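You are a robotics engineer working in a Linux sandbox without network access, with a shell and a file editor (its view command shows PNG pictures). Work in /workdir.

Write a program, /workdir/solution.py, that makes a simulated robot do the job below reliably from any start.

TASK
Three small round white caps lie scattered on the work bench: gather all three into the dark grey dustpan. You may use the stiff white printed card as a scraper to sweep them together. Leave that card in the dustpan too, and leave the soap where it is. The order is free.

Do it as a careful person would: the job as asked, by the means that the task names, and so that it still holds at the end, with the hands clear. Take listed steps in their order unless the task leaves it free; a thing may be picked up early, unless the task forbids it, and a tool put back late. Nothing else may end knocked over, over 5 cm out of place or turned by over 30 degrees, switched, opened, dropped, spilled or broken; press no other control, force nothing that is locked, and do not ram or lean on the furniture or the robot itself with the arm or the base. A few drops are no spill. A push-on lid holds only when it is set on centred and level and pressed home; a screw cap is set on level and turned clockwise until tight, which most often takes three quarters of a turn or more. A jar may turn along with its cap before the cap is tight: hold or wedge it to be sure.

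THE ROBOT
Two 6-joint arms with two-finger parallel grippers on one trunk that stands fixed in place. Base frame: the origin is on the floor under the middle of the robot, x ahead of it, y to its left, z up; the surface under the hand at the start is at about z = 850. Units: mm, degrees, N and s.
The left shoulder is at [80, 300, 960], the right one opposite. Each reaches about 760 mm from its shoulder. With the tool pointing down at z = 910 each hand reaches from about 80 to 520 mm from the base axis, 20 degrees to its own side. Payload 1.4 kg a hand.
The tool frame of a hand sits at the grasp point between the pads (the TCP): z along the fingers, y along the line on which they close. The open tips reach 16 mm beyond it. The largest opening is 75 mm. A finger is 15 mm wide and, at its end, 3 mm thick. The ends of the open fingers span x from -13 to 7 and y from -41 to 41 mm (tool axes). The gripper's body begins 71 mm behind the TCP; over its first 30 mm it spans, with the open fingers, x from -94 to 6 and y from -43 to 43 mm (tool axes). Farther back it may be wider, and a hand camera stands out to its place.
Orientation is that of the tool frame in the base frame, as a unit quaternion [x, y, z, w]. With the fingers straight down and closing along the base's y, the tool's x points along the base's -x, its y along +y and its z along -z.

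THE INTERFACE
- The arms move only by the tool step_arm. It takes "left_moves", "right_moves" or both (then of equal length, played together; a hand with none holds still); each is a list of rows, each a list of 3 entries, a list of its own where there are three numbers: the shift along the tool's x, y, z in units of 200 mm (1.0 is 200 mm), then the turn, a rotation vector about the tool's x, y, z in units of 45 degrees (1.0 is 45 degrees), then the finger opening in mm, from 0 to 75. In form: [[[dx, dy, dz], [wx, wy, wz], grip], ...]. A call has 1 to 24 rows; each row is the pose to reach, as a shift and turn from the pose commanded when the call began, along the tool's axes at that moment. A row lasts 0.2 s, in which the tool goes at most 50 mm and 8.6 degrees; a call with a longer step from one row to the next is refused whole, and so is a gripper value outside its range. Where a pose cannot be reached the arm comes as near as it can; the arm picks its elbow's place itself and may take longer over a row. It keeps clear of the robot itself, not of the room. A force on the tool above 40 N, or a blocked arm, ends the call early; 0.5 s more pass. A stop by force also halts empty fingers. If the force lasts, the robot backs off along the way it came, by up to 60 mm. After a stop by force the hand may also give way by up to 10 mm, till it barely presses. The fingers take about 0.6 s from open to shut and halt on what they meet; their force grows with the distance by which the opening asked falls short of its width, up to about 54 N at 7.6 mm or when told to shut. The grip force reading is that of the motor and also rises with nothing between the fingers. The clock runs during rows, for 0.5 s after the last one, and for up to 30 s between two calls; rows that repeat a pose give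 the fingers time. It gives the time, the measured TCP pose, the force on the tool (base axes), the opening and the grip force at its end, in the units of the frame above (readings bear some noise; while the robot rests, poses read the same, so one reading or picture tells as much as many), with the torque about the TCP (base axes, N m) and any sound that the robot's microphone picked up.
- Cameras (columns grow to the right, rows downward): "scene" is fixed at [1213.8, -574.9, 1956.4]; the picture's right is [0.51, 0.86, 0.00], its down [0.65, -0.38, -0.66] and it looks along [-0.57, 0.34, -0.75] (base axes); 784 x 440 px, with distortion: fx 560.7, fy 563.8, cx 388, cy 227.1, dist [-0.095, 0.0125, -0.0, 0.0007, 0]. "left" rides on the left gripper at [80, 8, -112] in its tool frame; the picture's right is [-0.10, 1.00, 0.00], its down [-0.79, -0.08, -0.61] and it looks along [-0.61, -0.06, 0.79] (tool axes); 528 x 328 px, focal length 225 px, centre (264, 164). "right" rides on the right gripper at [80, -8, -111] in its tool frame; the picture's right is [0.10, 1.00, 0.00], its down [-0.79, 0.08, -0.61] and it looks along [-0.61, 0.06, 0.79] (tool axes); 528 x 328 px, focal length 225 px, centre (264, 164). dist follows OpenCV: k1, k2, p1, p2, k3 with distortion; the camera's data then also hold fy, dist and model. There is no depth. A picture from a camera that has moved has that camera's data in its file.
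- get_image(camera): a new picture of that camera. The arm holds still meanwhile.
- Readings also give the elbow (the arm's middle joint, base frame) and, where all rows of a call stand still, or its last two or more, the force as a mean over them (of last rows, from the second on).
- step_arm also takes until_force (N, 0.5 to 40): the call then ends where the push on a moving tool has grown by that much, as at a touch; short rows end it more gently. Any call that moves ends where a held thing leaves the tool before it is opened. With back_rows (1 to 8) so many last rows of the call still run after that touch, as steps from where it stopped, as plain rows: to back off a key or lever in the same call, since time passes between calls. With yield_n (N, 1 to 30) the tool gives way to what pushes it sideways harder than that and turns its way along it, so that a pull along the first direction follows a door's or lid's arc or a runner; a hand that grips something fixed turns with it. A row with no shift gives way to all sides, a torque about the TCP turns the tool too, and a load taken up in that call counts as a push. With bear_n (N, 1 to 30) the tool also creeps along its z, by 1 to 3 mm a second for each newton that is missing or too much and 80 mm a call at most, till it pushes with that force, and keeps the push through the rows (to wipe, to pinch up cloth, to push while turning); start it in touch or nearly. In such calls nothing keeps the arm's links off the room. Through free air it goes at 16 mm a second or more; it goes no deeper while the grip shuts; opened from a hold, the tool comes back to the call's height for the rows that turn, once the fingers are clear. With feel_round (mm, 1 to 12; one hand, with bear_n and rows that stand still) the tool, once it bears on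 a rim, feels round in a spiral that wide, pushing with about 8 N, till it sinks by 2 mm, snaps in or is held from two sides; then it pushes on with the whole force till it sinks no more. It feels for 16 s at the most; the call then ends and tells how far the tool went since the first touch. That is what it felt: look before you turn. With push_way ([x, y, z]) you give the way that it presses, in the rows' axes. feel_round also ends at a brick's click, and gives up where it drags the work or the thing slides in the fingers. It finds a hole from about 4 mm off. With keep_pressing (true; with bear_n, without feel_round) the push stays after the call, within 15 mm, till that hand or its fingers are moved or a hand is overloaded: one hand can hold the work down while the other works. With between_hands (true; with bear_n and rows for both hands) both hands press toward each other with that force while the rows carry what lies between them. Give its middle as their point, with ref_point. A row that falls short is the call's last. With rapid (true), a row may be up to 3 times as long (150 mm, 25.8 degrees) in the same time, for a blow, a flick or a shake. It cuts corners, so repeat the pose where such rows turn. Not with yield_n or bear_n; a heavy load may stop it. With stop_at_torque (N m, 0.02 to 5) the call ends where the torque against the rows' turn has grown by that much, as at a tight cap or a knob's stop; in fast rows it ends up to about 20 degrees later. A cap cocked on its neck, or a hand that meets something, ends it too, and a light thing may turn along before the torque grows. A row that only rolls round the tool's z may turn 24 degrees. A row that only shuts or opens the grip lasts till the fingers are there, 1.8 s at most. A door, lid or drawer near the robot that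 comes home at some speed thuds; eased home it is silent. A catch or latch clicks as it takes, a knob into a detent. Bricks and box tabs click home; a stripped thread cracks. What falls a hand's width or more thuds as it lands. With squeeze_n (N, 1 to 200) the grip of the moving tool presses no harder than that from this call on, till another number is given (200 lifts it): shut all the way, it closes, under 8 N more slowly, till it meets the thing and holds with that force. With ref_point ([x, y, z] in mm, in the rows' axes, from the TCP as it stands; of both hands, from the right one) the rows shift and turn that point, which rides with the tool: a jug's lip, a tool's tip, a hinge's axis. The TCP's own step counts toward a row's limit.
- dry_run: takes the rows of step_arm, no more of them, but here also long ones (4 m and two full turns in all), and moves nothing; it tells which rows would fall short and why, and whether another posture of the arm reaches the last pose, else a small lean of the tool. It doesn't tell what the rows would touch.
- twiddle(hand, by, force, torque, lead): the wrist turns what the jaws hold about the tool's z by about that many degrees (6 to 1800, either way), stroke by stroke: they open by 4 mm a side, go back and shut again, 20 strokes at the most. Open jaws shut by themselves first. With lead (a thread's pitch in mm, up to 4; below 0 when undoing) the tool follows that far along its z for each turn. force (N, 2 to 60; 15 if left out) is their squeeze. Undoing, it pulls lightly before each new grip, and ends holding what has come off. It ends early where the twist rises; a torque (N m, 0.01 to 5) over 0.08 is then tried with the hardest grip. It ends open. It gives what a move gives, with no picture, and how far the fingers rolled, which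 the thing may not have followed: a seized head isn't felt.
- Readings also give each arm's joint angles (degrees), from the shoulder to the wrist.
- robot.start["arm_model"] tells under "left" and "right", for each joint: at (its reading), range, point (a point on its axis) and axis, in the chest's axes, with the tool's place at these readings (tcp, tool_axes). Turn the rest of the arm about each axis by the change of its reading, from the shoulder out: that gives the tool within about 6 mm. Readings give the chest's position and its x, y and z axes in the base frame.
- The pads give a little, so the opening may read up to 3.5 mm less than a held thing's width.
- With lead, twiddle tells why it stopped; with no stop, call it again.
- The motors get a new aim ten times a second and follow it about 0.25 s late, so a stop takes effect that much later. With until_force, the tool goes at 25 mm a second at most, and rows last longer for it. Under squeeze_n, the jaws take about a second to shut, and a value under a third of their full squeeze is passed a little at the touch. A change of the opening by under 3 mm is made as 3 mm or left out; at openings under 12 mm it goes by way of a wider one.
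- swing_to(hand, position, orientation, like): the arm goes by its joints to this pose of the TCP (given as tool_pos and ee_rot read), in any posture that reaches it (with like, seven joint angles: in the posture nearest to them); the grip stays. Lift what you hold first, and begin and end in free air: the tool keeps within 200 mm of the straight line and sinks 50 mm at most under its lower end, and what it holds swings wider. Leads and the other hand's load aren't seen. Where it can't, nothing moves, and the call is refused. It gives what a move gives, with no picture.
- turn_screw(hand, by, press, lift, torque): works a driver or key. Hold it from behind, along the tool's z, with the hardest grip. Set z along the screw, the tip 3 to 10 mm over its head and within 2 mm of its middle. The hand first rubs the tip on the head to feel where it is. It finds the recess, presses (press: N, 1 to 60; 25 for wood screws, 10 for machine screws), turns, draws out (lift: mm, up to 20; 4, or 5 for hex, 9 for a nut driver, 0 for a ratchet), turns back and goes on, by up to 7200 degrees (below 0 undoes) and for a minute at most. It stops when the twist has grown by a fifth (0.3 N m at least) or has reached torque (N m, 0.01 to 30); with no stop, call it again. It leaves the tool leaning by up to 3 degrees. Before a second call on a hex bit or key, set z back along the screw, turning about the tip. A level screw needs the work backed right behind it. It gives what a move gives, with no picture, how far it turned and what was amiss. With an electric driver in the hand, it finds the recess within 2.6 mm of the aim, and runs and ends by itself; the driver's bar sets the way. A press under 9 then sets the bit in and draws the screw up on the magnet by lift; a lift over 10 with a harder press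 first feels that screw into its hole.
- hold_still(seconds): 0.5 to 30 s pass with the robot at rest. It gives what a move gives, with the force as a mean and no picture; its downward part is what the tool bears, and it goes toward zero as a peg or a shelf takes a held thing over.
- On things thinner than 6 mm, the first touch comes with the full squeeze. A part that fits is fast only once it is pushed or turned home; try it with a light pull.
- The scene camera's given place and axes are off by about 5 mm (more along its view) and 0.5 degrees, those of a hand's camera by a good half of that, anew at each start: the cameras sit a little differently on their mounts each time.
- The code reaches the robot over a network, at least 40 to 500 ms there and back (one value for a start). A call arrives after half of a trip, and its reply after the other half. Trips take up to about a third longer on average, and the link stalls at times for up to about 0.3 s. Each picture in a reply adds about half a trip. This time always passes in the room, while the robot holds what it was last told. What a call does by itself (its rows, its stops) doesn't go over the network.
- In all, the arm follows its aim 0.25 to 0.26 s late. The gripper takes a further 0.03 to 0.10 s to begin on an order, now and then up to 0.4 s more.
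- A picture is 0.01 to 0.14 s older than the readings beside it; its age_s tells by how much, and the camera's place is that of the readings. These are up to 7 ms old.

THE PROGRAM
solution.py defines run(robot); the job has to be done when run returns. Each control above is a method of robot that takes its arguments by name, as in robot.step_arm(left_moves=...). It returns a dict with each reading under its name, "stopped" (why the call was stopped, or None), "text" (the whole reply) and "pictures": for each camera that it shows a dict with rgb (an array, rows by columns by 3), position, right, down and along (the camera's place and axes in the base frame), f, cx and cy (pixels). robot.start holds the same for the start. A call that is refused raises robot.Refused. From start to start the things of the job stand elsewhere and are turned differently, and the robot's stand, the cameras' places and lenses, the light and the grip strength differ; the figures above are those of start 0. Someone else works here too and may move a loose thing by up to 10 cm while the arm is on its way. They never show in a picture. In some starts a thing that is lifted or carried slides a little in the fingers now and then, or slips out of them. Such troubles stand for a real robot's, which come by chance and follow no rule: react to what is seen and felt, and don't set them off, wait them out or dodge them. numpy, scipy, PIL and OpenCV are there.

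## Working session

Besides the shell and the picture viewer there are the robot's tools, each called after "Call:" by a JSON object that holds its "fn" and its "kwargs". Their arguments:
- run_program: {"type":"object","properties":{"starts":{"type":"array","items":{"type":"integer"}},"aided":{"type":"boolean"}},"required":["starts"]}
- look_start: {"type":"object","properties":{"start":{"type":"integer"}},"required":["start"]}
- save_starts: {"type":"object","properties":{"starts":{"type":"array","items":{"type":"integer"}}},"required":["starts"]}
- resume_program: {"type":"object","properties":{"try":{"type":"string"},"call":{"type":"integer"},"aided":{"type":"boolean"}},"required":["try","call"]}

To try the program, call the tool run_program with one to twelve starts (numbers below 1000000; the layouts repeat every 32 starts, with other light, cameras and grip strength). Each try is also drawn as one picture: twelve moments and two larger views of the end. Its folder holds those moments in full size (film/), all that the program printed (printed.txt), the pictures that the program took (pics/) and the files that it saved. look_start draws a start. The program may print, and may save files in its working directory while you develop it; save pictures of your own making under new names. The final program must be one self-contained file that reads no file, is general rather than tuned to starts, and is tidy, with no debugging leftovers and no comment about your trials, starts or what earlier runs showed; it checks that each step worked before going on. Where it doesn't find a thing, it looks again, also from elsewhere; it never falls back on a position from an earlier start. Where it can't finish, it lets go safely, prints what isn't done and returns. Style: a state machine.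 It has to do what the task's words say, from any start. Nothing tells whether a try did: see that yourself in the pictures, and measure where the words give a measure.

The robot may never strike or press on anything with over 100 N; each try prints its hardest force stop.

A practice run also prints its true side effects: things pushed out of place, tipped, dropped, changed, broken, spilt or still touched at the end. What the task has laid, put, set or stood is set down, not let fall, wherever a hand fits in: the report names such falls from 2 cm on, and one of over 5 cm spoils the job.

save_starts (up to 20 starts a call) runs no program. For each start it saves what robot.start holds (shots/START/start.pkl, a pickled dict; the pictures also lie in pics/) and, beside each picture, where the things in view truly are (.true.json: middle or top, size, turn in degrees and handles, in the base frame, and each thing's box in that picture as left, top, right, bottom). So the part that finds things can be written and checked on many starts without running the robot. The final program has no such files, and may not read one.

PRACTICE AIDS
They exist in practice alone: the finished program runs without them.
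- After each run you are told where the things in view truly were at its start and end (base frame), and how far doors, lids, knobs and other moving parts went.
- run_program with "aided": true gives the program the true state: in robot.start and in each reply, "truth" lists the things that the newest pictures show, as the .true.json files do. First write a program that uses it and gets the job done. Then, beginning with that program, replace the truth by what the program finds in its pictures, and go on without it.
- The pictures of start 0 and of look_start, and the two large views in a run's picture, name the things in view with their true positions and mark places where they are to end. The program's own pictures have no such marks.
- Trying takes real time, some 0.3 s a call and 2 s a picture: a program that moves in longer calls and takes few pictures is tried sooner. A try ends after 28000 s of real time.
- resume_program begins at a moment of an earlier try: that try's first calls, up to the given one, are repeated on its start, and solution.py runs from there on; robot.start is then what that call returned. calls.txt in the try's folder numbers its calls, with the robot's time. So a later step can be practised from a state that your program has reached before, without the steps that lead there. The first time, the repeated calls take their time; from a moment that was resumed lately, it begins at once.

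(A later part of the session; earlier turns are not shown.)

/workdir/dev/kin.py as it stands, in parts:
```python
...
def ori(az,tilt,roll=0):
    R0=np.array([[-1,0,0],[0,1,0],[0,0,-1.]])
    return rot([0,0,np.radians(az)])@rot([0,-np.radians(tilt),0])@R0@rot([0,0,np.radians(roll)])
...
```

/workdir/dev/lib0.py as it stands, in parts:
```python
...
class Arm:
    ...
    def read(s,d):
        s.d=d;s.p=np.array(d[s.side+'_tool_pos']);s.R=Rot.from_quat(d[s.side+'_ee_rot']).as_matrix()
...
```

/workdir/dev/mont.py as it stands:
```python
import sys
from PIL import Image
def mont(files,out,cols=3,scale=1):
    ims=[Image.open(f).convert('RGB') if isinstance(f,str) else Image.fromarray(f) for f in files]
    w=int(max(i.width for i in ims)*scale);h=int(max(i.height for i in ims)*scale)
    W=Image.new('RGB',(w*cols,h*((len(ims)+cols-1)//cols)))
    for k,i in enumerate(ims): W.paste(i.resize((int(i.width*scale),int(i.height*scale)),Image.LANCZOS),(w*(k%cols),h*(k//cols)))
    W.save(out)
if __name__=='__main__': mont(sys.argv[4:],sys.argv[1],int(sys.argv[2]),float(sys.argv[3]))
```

Call:
{"fn": "save_starts", "kwargs": {"starts": [32,33,34,35,36,37,38,39,40,41,42,43,44,45,46,47,48,49,50,52]}}

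```text
shots/32: start.pkl, pics/000_scene.true.json, pics/000_right.true.json, pics/000_left.true.json
shots/33: start.pkl, pics/000_scene.true.json, pics/000_right.true.json, pics/000_left.true.json
shots/34: start.pkl, pics/000_scene.true.json, pics/000_right.true.json, pics/000_left.true.json
shots/35: start.pkl, pics/000_scene.true.json, pics/000_right.true.json, pics/000_left.true.json
shots/36: start.pkl, pics/000_scene.true.json, pics/000_right.true.json, pics/000_left.true.json
shots/37: start.pkl, pics/000_scene.true.json, pics/000_right.true.json, pics/000_left.true.json
shots/38: start.pkl, pics/000_scene.true.json, pics/000_right.true.json, pics/000_left.true.json
start 39: the simulator could not run this start; take another
shots/40: start.pkl, pics/000_scene.true.json, pics/000_right.true.json, pics/000_left.true.json
shots/41: start.pkl, pics/000_scene.true.json, pics/000_right.true.json, pics/000_left.true.json
shots/42: start.pkl, pics/000_scene.true.json, pics/000_right.true.json, pics/000_left.true.json
shots/43: start.pkl, pics/000_scene.true.json, pics/000_right.true.json, pics/000_left.true.json
shots/44: start.pkl, pics/000_scene.true.json, pics/000_right.true.json, pics/000_left.true.json
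shots/45: start.pkl, pics/000_scene.true.json, pics/000_right.true.json, pics/000_left.true.json
shots/46: start.pkl, pics/000_scene.true.json, pics/000_right.true.json, pics/000_left.true.json
shots/47: start.pkl, pics/000_scene.true.json, pics/000_right.true.json, pics/000_left.true.json
shots/48: start.pkl, pics/000_scene.true.json, pics/000_right.true.json, pics/000_left.true.json
shots/49: start.pkl, pics/000_scene.true.json, pics/000_right.true.json, pics/000_left.true.json
shots/50: start.pkl, pics/000_scene.true.json, pics/000_right.true.json, pics/000_left.true.json
shots/52: start.pkl, pics/000_scene.true.json, pics/000_right.true.json, pics/000_left.true.json
```

```bash
cd /workdir/dev; cat > p1_vision.py <<'E'
import cv2
import numpy as np
from scipy.optimize import least_squares
from scipy.spatial.transform import Rotation

BENCH = 850.0
CAP_R, CAP_H = 16.5, 20.0
CARD_HALF = np.array([63.5, 38.0])
SOAP_HALF, SOAP_H = np.array([45.0, 18.5]), 64.0
# The dustpan's frame: origin in the middle of its floor, x toward the lip.
PAN_BACK, PAN_SLOPE, PAN_LIP, PAN_FRONT, PAN_HANDLE = -87.0, -37.0, 86.0, 131.5, -211.5
PAN_SIDE, PAN_WALL, PAN_FLOOR = 122.0, 62.0, 3.0
UP = np.array([0.0, 0.0, 1.0])


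def turn(vector):
    return Rotation.from_rotvec(vector).as_matrix()


def rotation_vector(matrix):
    return Rotation.from_matrix(matrix).as_rotvec()


def nearest_rotation(matrix):
    u, _, vt = np.linalg.svd(np.asarray(matrix, float))
    return u @ vt


def grid(centre, half, step):
    """Level grid of points round centre."""
    x, y = (np.arange(-int(h / step), int(h / step) + 1) * step for h in np.broadcast_to(half, 2))
    return np.stack([*np.meshgrid(x, y, indexing="ij"), np.zeros((len(x), len(y)))], -1) + centre


class Pose:
    def __init__(self, p, R=np.eye(3)):
        self.p, self.R = np.array(p, float), np.array(R, float)

    def to_world(self, points):
        return np.asarray(points) @ self.R.T + self.p

    def to_local(self, points):
        return (np.asarray(points) - self.p) @ self.R

    def shifted(self, by):
        return Pose(self.p + by, self.R)

    @property
    def yaw(self):
        return np.arctan2(self.R[1, 0], self.R[0, 0])


def outline(segments, step):
    """Points, tangents and signs along (start, end, sign) edges; sign 1 is brighter on the left, 0 either."""
    points, tangents, signs = [], [], []
    for a, b, sign in segments:
        a, b = np.array(a, float), np.array(b, float)
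        length = np.linalg.norm(b - a)
        n = max(2, round(length / step))
        points.append(a + np.outer((np.arange(n) + 0.5) / n, b - a))
        tangents.append(np.tile((b - a) / length, (n, 1)))
        signs.append(np.full(n, sign))
    return np.vstack(points), np.vstack(tangents), np.concatenate(signs)


def rectangle(x0, x1, y0, y1, z, sign):
    corners = [(x0, y0, z), (x1, y0, z), (x1, y1, z), (x0, y1, z)]
    return [(corners[i], corners[(i + 1) % 4], sign) for i in range(4)]


class View:
    """A picture with its camera: projects points and measures how well outlines lie on its edges."""

    def __init__(self, picture):
        self.camera = Pose(picture["position"], nearest_rotation([picture[k] for k in ("right", "down", "along")]).T)
        self.focal = np.array([picture["f"], picture.get("fy", picture["f"])])
        self.centre = np.array([picture["cx"], picture["cy"]])
        self.lens = picture.get("dist")
        self.colour = cv2.GaussianBlur(np.log(picture["rgb"][..., :3].astype(np.float32) + 15), (0, 0), 0.7)
        self.grey = self.colour.mean(2)
        self.gradient = np.dstack([cv2.Sobel(self.grey, -1, *d) for d in ((1, 0), (0, 1))]) / 8
        self.noise = 0.006 + 1.5 * np.percentile(np.linalg.norm(self.gradient, axis=2), 30)
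        self.open = np.ones(self.grey.shape, np.float32)

    def project(self, points):
        local = self.camera.to_local(points)
        xy = np.clip(local[..., :2] / np.maximum(local[..., 2:], 1e-3), -1.5, 1.5)
        if self.lens is not None:
            k1, k2, p1, p2, k3 = self.lens
            x, y = xy[..., 0], xy[..., 1]
            r = x * x + y * y
            gain = 1 + r * (k1 + r * (k2 + r * k3))
            xy = np.stack([x * gain + 2 * p1 * x * y + p2 * (r + 2 * x * x),
                           y * gain + p1 * (r + 2 * y * y) + 2 * p2 * x * y], -1)
        return xy * self.focal + self.centre - 0.5

    @staticmethod
    def sample(image, pixels):
        flat = pixels.reshape(-1, 2).astype(np.float32)
        padded = np.resize(flat, (len(flat) // 1024 + 1, 1024, 2))
        values = cv2.remap(image, padded, None, cv2.INTER_LINEAR, borderMode=cv2.BORDER_CONSTANT)
        return values.reshape(-1, *image.shape[2:])[:len(flat)].reshape(pixels.shape[:-1] + image.shape[2:])

    def normals(self, points, tangents):
        pixels = self.project(points)
        along = self.project(points + tangents) - pixels
        along /= np.linalg.norm(along, axis=-1, keepdims=True) + 1e-9
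        return pixels, np.stack([along[..., 1], -along[..., 0]], -1)

    def match(self, points, tangents, signs, least=0.7):
        """Mean agreement (-1 to 1) of outlines with the edges; less where under `least` of one is in view."""
        pixels, normal = self.normals(points, tangents)
        g = self.sample(self.gradient, pixels)
        seen = self.sample(self.open, pixels)
        across = (g * normal).sum(-1)
        power = (g * g).sum(-1)
        agree = np.where(signs == 0, across ** 2, np.maximum(across * signs, 0) ** 2)
        agree = (agree - (power - across ** 2)) / (power + self.noise ** 2)
        return (agree * seen).sum(-1) / np.maximum(seen.sum(-1), least * len(signs))

    def refine(self, model, spread, reaches):
        """Parameters, near zero within about `spread`, at which model(parameters) lies best on the edges."""
        x = np.zeros(len(spread))
        for reach in reaches:
            points, tangents, signs = model(x)
            pixels, normal = self.normals(points, tangents)
            steps = np.arange(-reach, reach + 0.1, 0.25)
            line = pixels[:, None] + steps[:, None] * normal[:, None]
            across = (self.sample(self.gradient, line) * normal[:, None]).sum(-1)
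            strength = np.where(signs[:, None] == 0, np.abs(across), across * signs[:, None])
            strength = cv2.GaussianBlur(strength.astype(np.float32), (5, 1), 0)
            best = (strength * np.exp(-0.5 * (steps / reach) ** 2) ** 0.5).argmax(1)
            rows = np.arange(len(best))
            peak = np.maximum(strength[rows, best], 0)
            weight = peak / np.hypot(peak, 2 * self.noise) * (self.sample(self.open, line).min(1) > 0.9)
            weight *= (best > 0) & (best < len(steps) - 1)
            edge = line[rows, best]

            def misfit(y):
                return np.r_[weight * ((self.project(model(y)[0]) - edge) * normal).sum(1), 0.7 * y / spread]

            x = least_squares(misfit, x, loss="cauchy", f_scale=0.4 * reach, x_scale=spread, max_nfev=12).x
        return x


def peaks(score, apart, count):
    """Indices of the highest separate peaks of a 2-D score."""
    score = score.copy()
    for _ in range(count):
        i, j = np.unravel_index(score.argmax(), score.shape)
        yield i, j
        score[max(0, i - apart):i + apart + 1, max(0, j - apart):j + apart + 1] = -np.inf


def cap_outline(feet, eye, count=20, up=UP):
    """Outlines of caps that stand on `feet`, seen from `eye`: top rim, near half of the foot and both sides."""
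    feet = np.asarray(feet)[..., None, :]
    toward = eye - feet
    toward = toward - (toward @ up)[..., None] * up
    toward /= np.linalg.norm(toward, axis=-1, keepdims=True)
    side = np.cross(up, toward)
    rim = (np.arange(count) + 0.5) * 2 * np.pi / count
    foot = np.linspace(-1.1, 1.1, count // 3)
    wall = np.linspace(0.25, 0.7, count // 8) * CAP_H
    angle = np.r_[rim, foot, np.full(len(wall), 1.5), np.full(len(wall), -1.5)][:, None]
    height = np.r_[np.full(count, CAP_H - 0.4), 0 * foot, wall, wall][:, None]
    points = feet + CAP_R * (np.cos(angle) * toward + np.sin(angle) * side) + height * up
    tangents = np.cos(angle) * side - np.sin(angle) * toward
    tangents[..., count + len(foot):, :] = up
    signs = np.r_[np.cos(rim) > 0.2, np.zeros(len(angle) - count)]
    return points, tangents, signs


def placed(model, pose):
    points, tangents, signs = model
    return pose.to_world(points), tangents @ pose.R.T, signs


CARD_EDGES = rectangle(-CARD_HALF[0], CARD_HALF[0], -CARD_HALF[1], CARD_HALF[1], 0, 1)
LIP_EDGES = rectangle(PAN_LIP, PAN_FRONT, 1 - PAN_SIDE, PAN_SIDE - 1, 1.5, -1)
RIM = [(PAN_FRONT - 12, PAN_SIDE, 6), (PAN_SLOPE, PAN_SIDE, PAN_WALL), (PAN_BACK, PAN_SIDE, PAN_WALL),
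       (PAN_BACK, -PAN_SIDE, PAN_WALL), (PAN_SLOPE, -PAN_SIDE, PAN_WALL), (PAN_FRONT - 12, -PAN_SIDE, 6)]
PAN_EDGES = LIP_EDGES + [(a, b, 0) for a, b in zip(RIM, RIM[1:])]
E
cat > t1.py <<'E'
from p1_vision import *
import pickle,json,glob,time,os
np.set_printoptions(precision=2,suppress=True,linewidth=160)
for s in sorted(int(x) for x in os.listdir('../shots')):
    if not os.path.exists(f'../shots/{s}/start.pkl'):continue
    pic=pickle.load(open(f'../shots/{s}/start.pkl','rb'))['pictures']['scene']
    T=np.array([o['centre'] for o in json.load(open(f'../shots/{s}/pics/000_scene.true.json'))['things'] if 'cap' in o['name']])
    t=time.time();v=View(pic);G=grid([490,-60,BENCH],(240,520),2.5)
    sc=np.array([v.match(*cap_outline(g,v.camera.p)) for g in G])
    out=[]
    for i,j in peaks(sc,10,5):
        d=np.linalg.norm(T[:,:2]-G[i,j,:2],axis=1).min()
        out.append(f'{sc[i,j]:.2f}'+(f'({d:2.0f})' if d<25 else ' XX '))
    print(s,*out,f'{v.noise:.3f} {time.time()-t:.1f}')
E
python3 t1.py
```

```text
0 0.79(18) 0.79(18) 0.54(16) 0.54 XX  0.49 XX  0.011 0.4
1 0.82( 5) 0.82( 8) 0.70( 5) 0.47 XX  0.45 XX  0.011 0.4
2 0.85( 5) 0.81( 6) 0.59( 6) 0.45 XX  0.43 XX  0.013 0.4
3 0.81( 2) 0.80( 2) 0.53( 5) 0.48 XX  0.48 XX  0.015 0.4
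4 0.84( 7) 0.82( 9) 0.66( 7) 0.47 XX  0.46 XX  0.011 0.4
5 0.87( 4) 0.83( 6) 0.63( 4) 0.47 XX  0.44 XX  0.012 0.4
6 0.83(13) 0.81(17) 0.54(16) 0.52 XX  0.52 XX  0.013 0.4
7 0.82(15) 0.81(13) 0.70(12) 0.53 XX  0.53 XX  0.012 0.4
8 0.87(10) 0.83(10) 0.65(10) 0.46 XX  0.41 XX  0.011 0.4
9 0.88(12) 0.86(12) 0.84(10) 0.55 XX  0.50 XX  0.011 0.5
10 0.77(10) 0.75(10) 0.59 XX  0.53 XX  0.51 XX  0.019 0.4
11 0.82( 0) 0.82( 0) 0.70( 4) 0.46 XX  0.44 XX  0.013 0.4
12 0.90( 8) 0.86( 8) 0.75( 6) 0.51 XX  0.51 XX  0.009 0.4
13 0.89( 8) 0.87( 8) 0.77( 5) 0.45 XX  0.43 XX  0.009 0.4
14 0.81(13) 0.74(13) 0.70(13) 0.48 XX  0.48 XX  0.012 0.4
15 0.90( 6) 0.87( 6) 0.65( 6) 0.63 XX  0.57 XX  0.011 0.4
16 0.91( 5) 0.88( 8) 0.74( 5) 0.62 XX  0.55 XX  0.014 0.4
17 0.89(11) 0.83(11) 0.68(12) 0.55 XX  0.54 XX  0.012 0.4
18 0.87( 9) 0.85(11) 0.65( 9) 0.51 XX  0.48 XX  0.010 0.4
20 0.85(24) 0.82(24) 0.62(22) 0.40 XX  0.38 XX  0.010 0.4
21 0.80( 5) 0.79( 8) 0.53 XX  0.50 XX  0.50 XX  0.016 0.4
22 0.81(20) 0.75 XX  0.58 XX  0.50 XX  0.49 XX  0.013 0.4
23 0.86(20) 0.85(22) 0.77(18) 0.55 XX  0.50 XX  0.010 0.4
24 0.86(10) 0.85(10) 0.76(10) 0.51 XX  0.51 XX  0.011 0.4
25 0.83( 7) 0.81( 6) 0.65( 6) 0.48 XX  0.46 XX  0.019 0.4
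26 0.82(18) 0.80(18) 0.61(14) 0.52 XX  0.41 XX  0.010 0.4
27 0.82( 8) 0.80( 6) 0.75( 6) 0.49 XX  0.47 XX  0.012 0.4
28 0.89( 9) 0.86( 9) 0.70( 7) 0.62 XX  0.52 XX  0.014 0.4
29 0.82( 5) 0.79( 8) 0.54 XX  0.48 XX  0.47 XX  0.015 0.4
30 0.81(10) 0.77(10) 0.58( 9) 0.57 XX  0.51 XX  0.015 0.4
31 0.82( 0) 0.82( 4) 0.78( 2) 0.43 XX  0.41 XX  0.009 0.4
32 0.79( 9) 0.77( 9) 0.58( 9) 0.47 XX  0.43 XX  0.015 0.4
33 0.82( 7) 0.82( 4) 0.78( 6) 0.45 XX  0.43 XX  0.013 0.4
34 0.83( 2) 0.82( 5) 0.67( 2) 0.45 XX  0.45 XX  0.013 0.4
35 0.86( 8) 0.82(10) 0.74(10) 0.51 XX  0.46 XX  0.014 0.4
36 0.79(10) 0.67(10) 0.64 XX  0.61 XX  0.52(10) 0.014 0.4
37 0.86( 7) 0.81( 7) 0.67( 7) 0.65 XX  0.54 XX  0.011 0.4
38 0.85( 5) 0.78( 6) 0.62( 5) 0.46 XX  0.45 XX  0.012 0.4
40 0.80(10) 0.76(10) 0.56(10) 0.53 XX  0.48 XX  0.011 0.4
41 0.87(13) 0.83(13) 0.71(10) 0.56 XX  0.52 XX  0.013 0.4
42 0.82(12) 0.79(12) 0.63(12) 0.46 XX  0.45 XX  0.013 0.4
43 0.87( 9) 0.86( 9) 0.65 XX  0.62( 9) 0.49 XX  0.012 0.4
44 0.86(13) 0.84(15) 0.66(13) 0.43 XX  0.43 XX  0.012 0.4
45 0.83(11) 0.82(12) 0.72(12) 0.50 XX  0.48 XX  0.013 0.4
46 0.86( 2) 0.84( 0) 0.76( 2) 0.63 XX  0.46 XX  0.010 0.5
47 0.81( 9) 0.80( 9) 0.52 XX  0.49 XX  0.48 XX  0.016 0.4
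48 0.82( 4) 0.78( 4) 0.64( 4) 0.42 XX  0.41 XX  0.012 0.4
49 0.83(10) 0.82(12) 0.66(10) 0.59 XX  0.48 XX  0.012 0.4
50 0.85( 7) 0.81( 7) 0.62( 6) 0.52 XX  0.48 XX  0.011 0.4
52 0.86( 8) 0.82( 8) 0.59( 8) 0.49 XX  0.44 XX  0.010 0.4
```

```bash
cd /workdir/dev; cat > p2_find.py <<'E'


class Bench:
    """Where a view shows the bare bench top."""

    def __init__(self, view):
        self.view = view
        pixels = view.project(grid([540, 0, BENCH], (140, 450), 10)).reshape(-1, 2)
        smooth = cv2.GaussianBlur(view.colour, (0, 0), 1.0)
        steep = np.linalg.norm(view.gradient, axis=2)
        usable = (view.sample(view.open, pixels) > 0.9) & (view.sample(steep, pixels) < view.noise)
        colours = view.sample(smooth, pixels[usable]) if usable.sum() > 20 else smooth.reshape(-1, 3)
        level = np.percentile(colours.mean(1), 65)
        tint = np.median((colours - colours.mean(1, keepdims=True))[np.abs(colours.mean(1) - level) < 0.15], 0)
        self.level = level
        brightness = smooth.mean(2)
        off_tint = np.linalg.norm(smooth - brightness[..., None] - tint, axis=2)
        self.bare = ((off_tint < 0.045) & (brightness > level - 0.4) & (brightness < level + 0.16)
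                     & (cv2.blur(steep, (3, 3)) < 2 * view.noise)).astype(np.float32) * view.open

    def share(self, points):
        return self.view.sample(self.bare, self.view.project(points)).mean(-1)


def ring(radius, count, z=0.0):
    angle = np.arange(count) * 2 * np.pi / count
    return np.stack([radius * np.cos(angle), radius * np.sin(angle), np.full(count, z)], -1)


def find_caps(view, centre, half, step=2.5, count=8):
    """Likely feet of caps with their scores, best first. A cap is whitish and has plain ground round it."""
    feet = grid(centre, half, step)
    score = np.array([view.match(*cap_outline(row, view.camera.p)) for row in feet])
    steep = cv2.blur(np.linalg.norm(view.gradient, axis=2), (3, 3))
    found = []
    for i, j in peaks(score, int(22 / step), 3 * count):
        foot = feet[i, j]
        round_it = view.project(foot + np.vstack([ring(34, 24, 8), ring(42, 24, 8)]))
        seen = view.sample(view.open, round_it) > 0.9
        if seen.sum() < 12:
            continue
        plain = (view.sample(steep, round_it) < 2 * view.noise)[seen].mean()
        top = view.sample(view.grey, view.project(foot + ring(9, 8, CAP_H))).mean()
        dark = np.median(view.sample(view.grey, round_it)[seen]) - top
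        found.append((score[i, j] - 0.6 * max(0, 0.6 - plain) - max(0, dark - 0.12), foot))
    return sorted(found, key=lambda f: -f[0])[:count]


def find_level(view, edges, centre, half, step, yaws, spacing, least=0.7):
    """Best level pose of an outline over a grid of places and turns, with its score."""
    places = grid(centre, half, step)
    points, tangents, signs = outline(edges, spacing)
    best = (-1.0, None)
    for yaw in yaws:
        R = turn(yaw * UP)
        score = view.match(places[..., None, :] + points @ R.T, tangents @ R.T, signs, least)
        i, j = np.unravel_index(score.argmax(), score.shape)
        if score[i, j] > best[0]:
            best = (score[i, j], Pose(places[i, j], R))
    return best


def plan_view(view, centre, half, step):
    """The picture as seen from above at the height of centre: its grid, brightness and part in view."""
    places = grid(centre, half, step)
    pixels = view.project(places)
    return places, view.sample(view.grey, pixels), view.sample(view.open, pixels)


def find_patches(view, centre, half, size, sign, rim, count):
    """Level poses of rectangles of this size that are brighter (sign 1) or darker (-1) than all their rims."""
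    step = 4.0
    places, grey, seen = plan_view(view, centre, half, step)
    reach = int((np.hypot(*size) + rim + 8) / step)
    local = grid([0, 0, 0], reach * step, step)
    yaws = np.radians(np.arange(0, 180, 5))
    scores = []
    for yaw in yaws:
        x, y = np.moveaxis((local @ turn(yaw * UP))[..., :2], -1, 0)

        def mean(part):
            kernel = (part / part.sum()).astype(np.float32)
            share = cv2.filter2D(seen, -1, kernel, borderType=cv2.BORDER_CONSTANT)
            return cv2.filter2D(grey * seen, -1, kernel, borderType=cv2.BORDER_CONSTANT) / (share + 1e-3), share

        inner, share = mean((np.abs(x) < size[0] - 2) & (np.abs(y) < size[1] - 2))
        steps = []
        for a, b, la, lb in ((x, y, *size), (-x, y, *size), (y, x, *size[::-1]), (-y, x, *size[::-1])):
            outer, part = mean((a > la + 2) & (a < la + rim) & (np.abs(b) < lb))
            within, _ = mean((a < la - 2) & (a > la - rim) & (np.abs(b) < lb - 2))
            steps.append(np.where(part > 0.3, np.tanh(sign * (within - outer) / (0.12 if sign > 0 else 0.5)), 0.3))
        scores.append(np.where(share > 0.35, np.mean(steps, 0) + 0.5 * np.min(steps, 0), -2))
    scores = np.array(scores)
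    return [Pose(places[i, j], turn(yaws[scores[:, i, j].argmax()] * UP)) for i, j in peaks(scores.max(0), 6, count)]


def fit_pose(view, edges, pose, spread, reaches, spacing=6.0, least=0.7):
    """Pose refined on the edges, within `spread` (mm along, degrees about the base axes), with its score."""
    model = outline(edges, spacing)

    def moved(x):
        return Pose(pose.p + x[:3], turn(np.radians(x[3:])) @ pose.R)

    best = moved(view.refine(lambda x: placed(model, moved(x)), np.array(spread, float), reaches))
    return view.match(*placed(model, best), least), best


LEVEL = (30, 30, 0.3, 0.05, 0.05, 10)


def find_card(view, centre, half):
    fits = [fit_pose(view, CARD_EDGES, pose, LEVEL, (4, 2, 1.5))
            for pose in find_patches(view, centre, half, CARD_HALF, 1, 12, 4)]
    return max(fits, key=lambda f: f[0])


def find_pan(view, centre, half):
    fits = []
    for lip in find_patches(view, centre, half, np.array([(PAN_FRONT - PAN_LIP) / 2, PAN_SIDE]), -1, 16, 4):
        for R in (lip.R, lip.R @ turn(np.pi * UP)):
            pose = Pose(lip.p - R[:, 0] * (PAN_FRONT + PAN_LIP) / 2, R)
            fits.append(fit_pose(view, PAN_EDGES, pose, LEVEL, (4, 2, 1.5), 10))
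    return sorted(fits, key=lambda f: -f[0])
E
cat > t1.py <<'E'
exec(open('p1_vision.py').read()+open('p2_find.py').read())
import pickle,json,glob,time,os
np.set_printoptions(precision=0,suppress=True,linewidth=160)
for s in sorted(int(x) for x in os.listdir('../shots')):
    if not os.path.exists(f'../shots/{s}/start.pkl'):continue
    pic=pickle.load(open(f'../shots/{s}/start.pkl','rb'))['pictures']['scene']
    O={o['name']:o for o in json.load(open(f'../shots/{s}/pics/000_scene.true.json'))['things']}
    T=np.array([o['centre'] for o in O.values() if 'cap' in o['name']])
    t=time.time();v=View(pic);out=[]
    for sc,f in find_caps(v,[490,-60,BENCH],(240,520),count=4):
        d=np.linalg.norm(T[:,:2]-f[:2],axis=1).min()
        out.append(f'{sc:.2f}'+(f'({d:2.0f})' if d<30 else ' XX '))
    sc,c=find_card(v,[520,0,914],(300,560));out.append(f"card {sc:.2f} {(c.p-O['shelf care card']['centre'])[:2]} {np.degrees(c.yaw):.0f}")
    F=find_pan(v,[480,-200,850],(350,520));sc,c=F[0];o=O['dustpan'];a=np.radians(o['yaw'])
    out.append(f"pan {sc:.2f}/{F[1][0]:.2f} {(c.p-o['centre']-40*np.array([np.cos(a),np.sin(a),0]))[:2]} {np.degrees(c.yaw)-o['yaw']:.0f}")
    print(s,*out,f'{time.time()-t:.1f}')
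E
python3 t1.py
```

```text
0 0.79(18) 0.79(18) 0.54(16) 0.38 XX  card 0.37 [-288.  331.] 137 pan 0.58/0.33 [  1. -17.] 0 3.0
1 0.82( 5) 0.82( 8) 0.70( 5) 0.42 XX  card 0.97 [-6. -1.] 90 pan 0.64/0.39 [-2. -5.] -0 3.0
2 0.85( 5) 0.81( 6) 0.59( 6) 0.39 XX  card 0.96 [ 3. -4.] 90 pan 0.65/0.45 [ 9. -6.] 1 2.9
3 0.81( 2) 0.80( 2) 0.53( 5) 0.42 XX  card 0.93 [-1.  3.] 90 pan 0.63/0.49 [-7.  4.] -1 2.9
4 0.84( 7) 0.82( 9) 0.66( 7) 0.38 XX  card 0.28 [-135. -215.] 172 pan 0.47/0.45 [ 1. -4.] -0 3.0
5 0.87( 4) 0.83( 6) 0.63( 4) 0.37 XX  card 0.98 [ 3. -2.] 90 pan 0.27/0.22 [-26.  -9.] 2 3.0
6 0.83(13) 0.81(17) 0.54(16) 0.34 XX  card 0.92 [11. -7.] 89 pan 0.85/0.50 [-13.  10.] 0 3.0
7 0.82(15) 0.81(13) 0.70(12) 0.38 XX  card 0.07 [-203.  246.] 54 pan 0.73/0.56 [14. -5.] 1 3.0
8 0.87(10) 0.83(10) 0.65(10) 0.33 XX  card 0.98 [ 2. -9.] 90 pan 0.78/0.47 [  2. -15.] 1 3.0
9 0.88(12) 0.86(12) 0.84(10) 0.39 XX  card 0.45 [-199. -332.] 101 pan 0.51/0.34 [ 1. 15.] -1 2.9
10 0.77(10) 0.75(10) 0.45(10) 0.44 XX  card 0.91 [-3.  8.] 90 pan 0.60/0.29 [-8.  7.] -1 2.9
11 0.82( 0) 0.82( 0) 0.70( 4) 0.43 XX  card 0.17 [-212. -324.] 65 pan 0.59/0.38 [ 3. -1.] 0 2.9
12 0.90( 8) 0.86( 8) 0.75( 6) 0.31 XX  card 0.05 [-191. -356.] 92 pan 0.55/0.36 [11.  1.] 0 2.8
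13 0.89( 8) 0.87( 8) 0.77( 5) 0.38 XX  card 0.98 [-7. -2.] 90 pan 0.54/0.43 [-12.  -4.] 1 2.8
14 0.81(13) 0.74(13) 0.70(13) 0.41 XX  card 0.96 [-11.   3.] 90 pan 0.63/0.25 [-8.  1.] 1 2.9
15 0.90( 6) 0.87( 6) 0.65( 6) 0.49 XX  card 0.98 [6. 4.] 90 pan 0.70/0.60 [6. 3.] 0 2.9
16 0.91( 5) 0.88( 8) 0.74( 5) 0.26 XX  card 0.98 [ 1. -5.] 90 pan 0.59/0.49 [ 0. -7.] -0 3.0
17 0.89(11) 0.83(11) 0.68(12) 0.21 XX  card 0.96 [ 7. -9.] 90 pan 0.65/0.45 [ 11. -12.] 1 3.0
18 0.87( 9) 0.85(11) 0.65( 9) 0.44 XX  card 0.98 [-4. -7.] 90 pan 0.66/0.44 [-3. -7.] 0 3.1
20 0.85(24) 0.82(24) 0.62(22) 0.38 XX  card 0.95 [10. 18.] 90 pan 0.59/0.42 [ 5. 20.] -0 3.0
21 0.80( 5) 0.79( 8) 0.46( 7) 0.45 XX  card 0.91 [ 5. -4.] 89 pan 0.52/0.21 [ 2. -2.] -0 3.0
22 0.81(20) 0.75(25) 0.48 XX  0.32 XX  card 0.91 [ 2. 19.] 90 pan 0.59/0.53 [-423.  541.] -85 3.0
23 0.86(20) 0.85(22) 0.77(18) 0.44 XX  card 0.98 [-11. -15.] 90 pan 0.71/0.44 [-11. -19.] 1 3.0
24 0.86(10) 0.85(10) 0.76(10) 0.36 XX  card 0.97 [8. 3.] 90 pan 0.28/0.17 [-344.  -21.] 71 3.1
25 0.83( 7) 0.81( 6) 0.65( 6) 0.45 XX  card 0.95 [4. 3.] 90 pan 0.70/0.46 [-3.  1.] -2 3.0
26 0.82(18) 0.80(18) 0.61(14) 0.37 XX  card 0.43 [-216. -471.] 90 pan 0.59/0.42 [12. -7.] 0 3.0
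27 0.82( 8) 0.80( 6) 0.75( 6) 0.36 XX  card 0.97 [ 6. -1.] 91 pan 0.61/0.43 [13. -2.] 0 3.0
28 0.89( 9) 0.86( 9) 0.70( 7) 0.46 XX  card 0.96 [3. 7.] 90 pan 0.69/0.46 [4. 8.] -0 3.0
29 0.82( 5) 0.79( 8) 0.47 XX  0.45( 9) card 0.92 [-4. -8.] 90 pan 0.30/0.26 [-263.  367.] -84 3.0
30 0.81(10) 0.77(10) 0.58( 9) 0.43 XX  card 0.94 [9. 1.] 90 pan 0.66/0.58 [11. -1.] -0 3.0
31 0.82( 0) 0.82( 4) 0.78( 2) 0.35 XX  card 0.98 [ 0. -1.] 90 pan 0.67/0.45 [8. 2.] 1 3.0
32 0.79( 9) 0.77( 9) 0.58( 9) 0.42 XX  card 0.12 [-174. -235.] 7 pan 0.55/0.41 [ 8. -3.] -0 3.0
33 0.82( 7) 0.82( 4) 0.78( 6) 0.37 XX  card 0.28 [-239. -399.] 77 pan 0.20/0.17 [-92. -12.] -4 3.0
34 0.83( 2) 0.82( 5) 0.67( 2) 0.34 XX  card 0.98 [ 2. -0.] 90 pan 0.51/0.48 [ 8. -2.] 1 3.0
35 0.86( 8) 0.82(10) 0.74(10) 0.13 XX  card 0.62 [ -0. -14.] 89 pan 0.55/0.42 [-4. -9.] 0 3.0
36 0.79(10) 0.67(10) 0.52(10) 0.50 XX  card 0.94 [ -3. -11.] 90 pan 0.45/0.32 [-11.  -7.] -1 3.0
37 0.86( 7) 0.81( 7) 0.67( 7) 0.43 XX  card 0.97 [5. 7.] 90 pan 0.78/0.31 [  6. -16.] 0 3.0
38 0.85( 5) 0.78( 6) 0.62( 5) 0.39 XX  card 0.97 [-4. -1.] 90 pan 0.73/0.52 [ 1. -3.] 1 2.9
40 0.80(10) 0.76(10) 0.56(10) 0.36 XX  card 0.24 [-259.  141.] 3 pan 0.81/0.44 [-4.  8.] 0 3.0
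41 0.87(13) 0.83(13) 0.71(10) 0.33 XX  card 0.98 [ -1. -11.] 90 pan 0.39/0.30 [  0. -22.] 0 2.9
42 0.82(12) 0.79(12) 0.63(12) 0.43 XX  card 0.97 [-0. 12.] 90 pan 0.48/0.45 [ 2. 12.] -0 3.0
43 0.87( 9) 0.86( 9) 0.62( 9) 0.24 XX  card 0.96 [-7.  5.] 90 pan 0.66/0.48 [-11.   5.] -0 3.0
44 0.86(13) 0.84(15) 0.66(13) 0.37 XX  card 0.97 [ -6. -11.] 90 pan 0.57/0.39 [ -1. -13.] 1 2.9
45 0.83(11) 0.82(12) 0.72(12) 0.41 XX  card 0.12 [-297.  265.] 173 pan 0.52/0.48 [6. 2.] 0 2.9
46 0.86( 2) 0.84( 0) 0.76( 2) 0.35 XX  card 0.98 [-2.  2.] 90 pan 0.47/0.39 [-1. -1.] 2 2.8
47 0.81( 9) 0.80( 9) 0.45( 6) 0.41 XX  card 0.94 [-4. -6.] 90 pan 0.33/0.19 [ 6. -8.] 1 2.9
48 0.82( 4) 0.78( 4) 0.64( 4) 0.41 XX  card 0.97 [-1. -3.] 90 pan 0.53/0.46 [ 0. -4.] 1 2.9
49 0.83(10) 0.82(12) 0.66(10) 0.30 XX  card 0.97 [-12.   1.] 90 pan 0.59/0.47 [-14.   1.] 0 2.9
50 0.85( 7) 0.81( 7) 0.62( 6) 0.40 XX  card 0.97 [4. 6.] 90 pan 0.65/0.47 [8. 8.] 0 2.9
52 0.86( 8) 0.82( 8) 0.59( 8) 0.37 XX  card 0.98 [2. 6.] 90 pan 0.61/0.47 [2. 6.] -0 2.9
```

```bash
cd /workdir/dev; cat > p3_arm.py <<'E'


class Interrupted(Exception):
    """A step did not go as planned."""


def tool_axes(heading, tilt, roll=0.0):
    """Tool axes (degrees): fingers leaning by `tilt` from straight down toward `heading`, rolled about themselves."""
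    return Rotation.from_euler("ZYZ", [heading, 180 - tilt, roll], degrees=True).as_matrix()


def between(a, b, share):
    return Pose(a.p + share * (b.p - a.p), a.R @ turn(share * rotation_vector(a.R.T @ b.R)))


def trace(poses, step, degrees=6.0):
    """Poses along the straight lines through `poses`, without the first."""
    out = []
    for a, b in zip(poses, poses[1:]):
        angle = np.degrees(np.linalg.norm(rotation_vector(a.R.T @ b.R)))
        n = max(1, int(np.ceil(max(np.linalg.norm(b.p - a.p) / step, angle / degrees))))
        out += [between(a, b, (i + 1) / n) for i in range(n)]
    return out


class Arm:
    """One arm: its kinematics, its last readings and the pose that it was last told."""

    def __init__(self, robot, side):
        self.robot, self.side = robot, side
        model = robot.start["arm_model"][side]
        chest = Pose(robot.start["chest position"], np.array(robot.start["chest axes"]).T)
        self.used = [i for i, (low, high) in enumerate(model["range"]) if high > low]
        self.rest = np.radians(model["at"])[self.used]
        self.limits = np.radians(model["range"])[self.used] + np.radians([4, -4])
        self.limits[2, 0] = np.radians(20)
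        self.pivots = chest.to_world(np.array(model["point"])[self.used])
        self.axes = np.array(model["axis"])[self.used] @ chest.R.T
        self.rest_pose = Pose(chest.to_world(model["tcp"]), chest.R @ nearest_rotation(model["tool_axes"]).T)
        self.read(robot.start)
        self.aim, self.grip = self.pose, self.width

    def read(self, reply):
        self.pose = Pose(reply[self.side + "_tool_pos"], Rotation.from_quat(reply[self.side + "_ee_rot"]).as_matrix())
        self.joints = np.radians(reply[self.side + "_joint angles"])[self.used]
        self.width = reply[self.side + "_gripper_width"]

    def forward(self, joints):
        """Tool pose, joint pivots and joint axes at these angles."""
        R, t, pivots, axes = np.eye(3), np.zeros(3), [], []
        for pivot, axis, Q in zip(self.pivots, self.axes, turn(self.axes * (joints - self.rest)[:, None])):
            pivots.append(R @ pivot + t)
            axes.append(R @ axis)
            R, t = R @ Q, R @ (pivot - Q @ pivot) + t
        return Pose(R @ self.rest_pose.p + t, R @ self.rest_pose.R), np.array(pivots), np.array(axes)

    def solve(self, pose, seed=None):
        """Joint angles for a pose, or None where it is out of reach."""
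        joints = self.rest if seed is None else seed
        for _ in range(30):
            now, pivots, axes = self.forward(joints)
            error = np.r_[pose.p - now.p, 200 * rotation_vector(pose.R @ now.R.T)]
            if np.linalg.norm(error) < 0.1:
                return joints
            J = np.vstack([np.cross(axes, now.p - pivots).T, 200 * axes.T])
            step = np.linalg.solve(J.T @ J + 100 * np.eye(6), J.T @ error)
            joints = np.clip(joints + step * min(1, 0.5 / np.abs(step).max()), *self.limits.T)
        return None

    def reaches(self, poses):
        joints = self.rest
        for pose in poses:
            joints = self.solve(pose, joints)
            if joints is None:
                return False
        return True

    def heading_to(self, point):
        x, y = (point - self.pivots[0])[:2]
        return np.degrees(np.arctan2(y, x))

    def swing(self, pose):
        """Goes by the joints; both ends have to lie well above the bench."""
        joints = self.solve(pose)
        if joints is None:
            raise Interrupted("a pose is out of reach")
        like = np.zeros(7)
        like[self.used] = np.degrees(joints)
        reply = self.robot.swing_to(hand=self.side, position=pose.p.tolist(),
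                                    orientation=Rotation.from_matrix(pose.R).as_quat().tolist(), like=like.tolist())
        self.finish(reply, pose)

    def play(self, rows, **options):
        """Runs (pose, opening) rows."""
        for first in range(0, len(rows), 24):
            part = rows[first:first + 24]
            moves = [[(self.aim.to_local(pose.p) / 200).tolist(),
                      (np.degrees(rotation_vector(self.aim.R.T @ pose.R)) / 45).tolist(), float(grip)]
                     for pose, grip in part]
            self.grip = part[-1][1]
            self.finish(self.robot.step_arm(**{self.side + "_moves": moves}, **options), part[-1][0])

    def finish(self, reply, aim):
        self.read(reply)
        self.aim = self.pose if reply["stopped"] else aim
        if reply["stopped"]:
            raise Interrupted(reply["stopped"])

    def move(self, *poses, step=30.0, rest=1):
        path = trace([self.aim, *poses], step)
        self.play([(pose, self.grip) for pose in path + path[-1:] * rest])

    def reach(self, pose, step=10.0, within=np.inf, tries=3):
        """Brings the reading to `pose`: the soft joints trail, so the command leads by as much."""
        for _ in range(tries):
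            self.move(pose.shifted(np.clip(self.aim.p - self.pose.p, -15, 15)), step=step)
            if np.linalg.norm(pose.p - self.pose.p) < within:
                break

    def set_grip(self, *openings, **options):
        self.play([(self.aim, opening) for opening in openings], **options)
E
cat > logwrap.py <<'E'


import pickle as _pk
np.set_printoptions(precision=1,suppress=True,linewidth=170)
class _Log:
    def __init__(s,r):
        s._r=r;s.start=r.start;s.Refused=r.Refused;s.log=[('start',{},r.start)]
    def __getattr__(s,n):
        def f(**k):
            d=getattr(s._r,n)(**k);s.log.append((n,k,d));return d
        return f
_run=run
def run(robot):
    r=_Log(robot)
    try: _run(r)
    finally: _pk.dump(r.log,open('log.pkl','wb'))
E
cat > exp2.py <<'E'
def run(robot):
    T={o['name']:o for o in robot.start['truth']}
    R=Arm(robot,'right');L=Arm(robot,'left')
    for a,s in((R,-1),(L,1)):
        a.move(a.aim.shifted(90*UP));a.swing(Pose([170,480*s,1000],tool_axes(60*s,0)))
    robot.get_image(camera='scene')
    card=Pose(T['shelf care card']['centre'],turn(np.pi/2*UP))
    O=tool_axes(0,80,90)
    def look(tag,spread,reaches):
        nonlocal card
        v=View(robot.get_image(camera='right')['pictures']['right'])
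        v.open=(cv2.erode(v.grey,np.ones((5,5)))>np.log(85)).astype('f4')
        sc,card=fit_pose(v,CARD_EDGES,card,spread,reaches,4,.5)
        print(tag,'read',R.pose.p,'lag',R.pose.p-R.aim.p,f'score {sc:.2f}','card',card.p,'rot',np.degrees(rotation_vector(card.R@turn(-np.pi/2*UP))),'edge in tool',R.pose.to_local(card.to_world([0,38,0])))
    edge=lambda:card.to_world([0,38,0])
    R.swing(Pose(edge()+[-90,0,110],O));R.set_grip(36)
    look('high',(15,15,15,4,4,4),(20,12,6,3,1.5))
    R.move(Pose(edge()+[-70,0,55],O));look('mid',(10,10,10,3,3,3),(12,6,3,1.5))
    R.move(Pose(edge()+[-55,0,12],O));look('low',(8,8,8,2,2,2),(8,4,2,1.5))
    R.reach(Pose(edge()+[-30,0,8],O));look('near',(5,5,5,2,2,2),(6,3,1.5))
    R.reach(Pose(edge()+[-4,0,8],O),within=2.5);look('in',(5,5,5,2,2,2),(6,3,1.5))
    robot.get_image(camera='scene')
    R.set_grip(28,20,12,6,0,0);print('w',R.width);robot.get_image(camera='right')
    R.move(R.aim.shifted([-10,0,40]),step=10);print('w',R.width);robot.get_image(camera='right');robot.get_image(camera='scene')
    o=T['dustpan'];pan=Pose(o['centre'][:2]+[850],turn(np.radians(o['yaw'])*UP));pan=Pose(pan.to_world([40,0,0]),pan.R)
    O=tool_axes(0,52,90);far=pan.p+[100,0,3]
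    down=Pose(far-O[:,2]*80,O)
    R.move(R.aim.shifted([0,0,40]),down.shifted([0,0,90]));robot.get_image(camera='right');robot.get_image(camera='scene')
    R.move(down.shifted([0,0,25]));robot.get_image(camera='right')
    R.reach(down);robot.get_image(camera='right');print('down',R.pose.p,down.p)
    R.set_grip(12,20,28,36);robot.get_image(camera='right')
    R.set_grip(44,52,60);robot.get_image(camera='right')
    R.move(R.aim.shifted([-25,0,5]),step=6);robot.get_image(camera='right')
    R.move(R.aim.shifted([-25,0,100]));robot.get_image(camera='right')
E
cat p1_vision.py p2_find.py p3_arm.py exp2.py logwrap.py > ../solution.py; python3 -c "
exec(open('p1_vision.py').read()+open('p3_arm.py').read())
from kin import ori
print(np.abs(tool_axes(20,30,90)-ori(20,30,90)).max())"
```

```text
1.1102230246251565e-16
```

Call:
{"fn": "run_program", "kwargs": {"starts": [0,5], "aided": true}}

```text
start 0: the program ran to its end; ended at 44 s after 38 calls; force stops 0; side effects: none; picture: runs/006_start0/film.png
truly, at the start (base frame, mm): lime shampoo cap middle [410.0, 20.0, 860.0], turned 90.0 degrees; dustpan middle [474.0, -362.0, 882.0], turned 80.0 degrees; gummy bottle cap middle [560.0, 170.0, 860.0], turned 90.0 degrees; musk shampoo cap middle [430.0, 140.0, 860.0], turned 90.0 degrees; shelf care card middle [550.0, 30.0, 914.0], turned 90.0 degrees; shea soap box middle [550.0, 30.0, 882.0], turned 90.0 degrees; self-inking stamp middle [670.0, -470.0, 894.0], turned -90.0 degrees; stamp's sprung foot middle [670.0, -470.0, 869.0], slid to -0.0 (shut 0.0, open 12.0); dusty rose soap pack middle [730.0, 245.0, 879.0], turned 90.0 degrees; sticky herbal soap pack middle [730.0, -130.0, 878.0], turned 90.0 degrees; dusty lemon soap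 pack middle [740.0, 130.0, 878.0], turned 90.0 degrees; dusty aqua soap pack middle [720.0, 0.0, 878.0], turned 90.0 degrees
truly, at the end (base frame, mm): lime shampoo cap middle [410.0, 20.0, 860.0], turned 90.0 degrees; dustpan middle [462.0, -367.0, 882.0], turned 78.0 degrees; gummy bottle cap middle [560.0, 170.0, 860.0], turned 90.0 degrees; musk shampoo cap middle [430.0, 140.0, 860.0], turned 90.0 degrees; shelf care card middle [547.0, -329.0, 854.0], turned 84.0 degrees; self-inking stamp middle [670.0, -470.0, 894.0], turned -90.0 degrees; stamp's sprung foot middle [670.0, -470.0, 869.0], slid to -0.0 (shut 0.0, open 12.0); sticky herbal soap pack middle [730.0, -130.0, 878.0], turned 90.0 degrees; shea soap box middle [550.0, 30.0, 882.0], turned 90.0 degrees; scan key middle [850.0, -370.0, 879.0], slid to -0.0 (shut 0.0, open 2.0); dusty aqua soap pack middle [720.0, 0.0, 878.0], turned 90.0 degrees
truly, parts that move: stamp's sprung foot slides from 0 (shut) to 12 (open) mm: -0 at the start, -0 to -0 on the way, -0 at the end; scan key slides from 0 (shut) to 2 (open) mm: -0 at the start, -0 to -0 on the way, -0 at the end; kitchen scale tare button slides from 0 (shut) to 2 (open) mm: -0 at the start, -0 to -0 on the way, -0 at the end
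high read [ 422.8   30.1 1028.6] lag [0.8 0.1 4.6] score 0.39 card [542.5  38.2 921.7] rot [ -7.9   1.8 -16.1] edge in tool [ 18.1 -91.2  99.8]
mid read [434.5  46.5 978.3] lag [-1.5 -2.3  1.2] score 0.91 card [540.6  39.5 920.7] rot [-0.7 -0.5  2.1] edge in tool [ -8.1 -45.3  77.2]
low read [447.2  37.9 938. ] lag [-0.4 -0.2  5.7] score 0.91 card [536.6  38.2 921.1] rot [-0.5 -0.3  2.4] edge in tool [-1.4 -8.2 53.6]
near read [467.4  35.8 925.4] lag [-1.7 -1.   2.2] score 0.94 card [538.1  37.1 921.3] rot [-0.9 -1.   2.3] edge in tool [-0.2  1.1 33.1]
in read [496.6  36.1 926.9] lag [-2.3 -0.2  3.6] score 0.93 card [538.4  36.2 921.4] rot [-0.7 -1.1  3.4] edge in tool [-2.2 -5.5  4.8]
w 0.0
w 0.0
down [ 526.  -323.9  915.8] [ 517.9 -322.6  902.3]

start 5: the program ran to its end; ended at 40 s after 37 calls; force stops 0; side effects: none; picture: runs/006_start5/film.png
truly, at the start (base frame, mm): lime shampoo cap middle [360.0, 20.0, 860.0], turned 90.0 degrees; dustpan middle [449.0, -227.0, 882.0], turned -90.0 degrees; gummy bottle cap middle [510.0, 170.0, 860.0], turned 90.0 degrees; musk shampoo cap middle [380.0, 140.0, 860.0], turned 90.0 degrees; shelf care card middle [500.0, 30.0, 914.0], turned 90.0 degrees; self-inking stamp middle [620.0, -470.0, 894.0], turned -90.0 degrees; stamp's sprung foot middle [620.0, -470.0, 869.0], slid to -0.0 (shut 0.0, open 12.0); dusty rose soap pack middle [680.0, 245.0, 879.0], turned 90.0 degrees; shea soap box middle [500.0, 30.0, 882.0], turned 90.0 degrees; sticky herbal soap pack middle [680.0, -130.0, 878.0], turned 90.0 degrees; dusty lemon soap pack middle [690.0, 130.0, 878.0], turned 90.0 degrees; dusty aqua soap pack middle [670.0, 0.0, 878.0], turned 90.0 degrees
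truly, at the end (base frame, mm): lime shampoo cap middle [360.0, 20.0, 860.0], turned 90.0 degrees; dustpan middle [449.0, -227.0, 882.0], turned -90.0 degrees; gummy bottle cap middle [510.0, 170.0, 860.0], turned 90.0 degrees; musk shampoo cap middle [380.0, 140.0, 860.0], turned 90.0 degrees; shelf care card middle [514.0, -271.0, 854.0], turned 89.0 degrees; self-inking stamp middle [620.0, -470.0, 894.0], turned -90.0 degrees; stamp's sprung foot middle [620.0, -470.0, 869.0], slid to -0.0 (shut 0.0, open 12.0); sticky herbal soap pack middle [680.0, -130.0, 878.0], turned 90.0 degrees; shea soap box middle [500.0, 30.0, 882.0], turned 90.0 degrees; dusty aqua soap pack middle [670.0, 0.0, 878.0], turned 90.0 degrees; scan key middle [800.0, -370.0, 879.0], slid to -0.0 (shut 0.0, open 2.0)
truly, parts that move: stamp's sprung foot slides from 0 (shut) to 12 (open) mm: -0 at the start, -0 to -0 on the way, -0 at the end; scan key slides from 0 (shut) to 2 (open) mm: -0 at the start, -0 to -0 on the way, -0 at the end
high read [ 372.4   30.1 1027.1] lag [0.4 0.1 3.1] score 0.56 card [518.8  33.1 907.7] rot [0.8 3.5 3.5] edge in tool [  0.2 -96.8 127. ]
mid read [408.6  30.8 969.5] lag [-2.3  0.1  4.5] score 0.73 card [525.9  29.6 905.9] rot [-0.3 -1.6  0.8] edge in tool [ -2.1 -50.2  89.2]
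low read [429.3  26.4 917.9] lag [-3.7 -2.7  1.1] score 0.79 card [513.6  32.1 913.2] rot [-0.9 -0.3  0.1] edge in tool [ 5.7  3.3 46.4]
near read [446.8  33.3 923.4] lag [-2.4 -1.4  3.5] score 0.91 card [499.7  33.3 914.4] rot [-0.8  0.3 -0.1] edge in tool [-0.1 -6.2 16.1]
in read [458.7  33.6 923.7] lag [-1.4 -1.1  4.6] score 0.85 card [497.3  34.3 915.1] rot [-0.4  0.7  1.3] edge in tool [-0.2 -7.9  2. ]
w 0.0
w 0.0
down [ 486.1 -267.   901.9] [ 486.  -267.   902.3]
```

```bash
cd /workdir; python3 dev/mont.py m0.png 4 0.8 $(ls runs/006_start0/pics/*right.png | tail -n +2)
```

```text
(no output)
```

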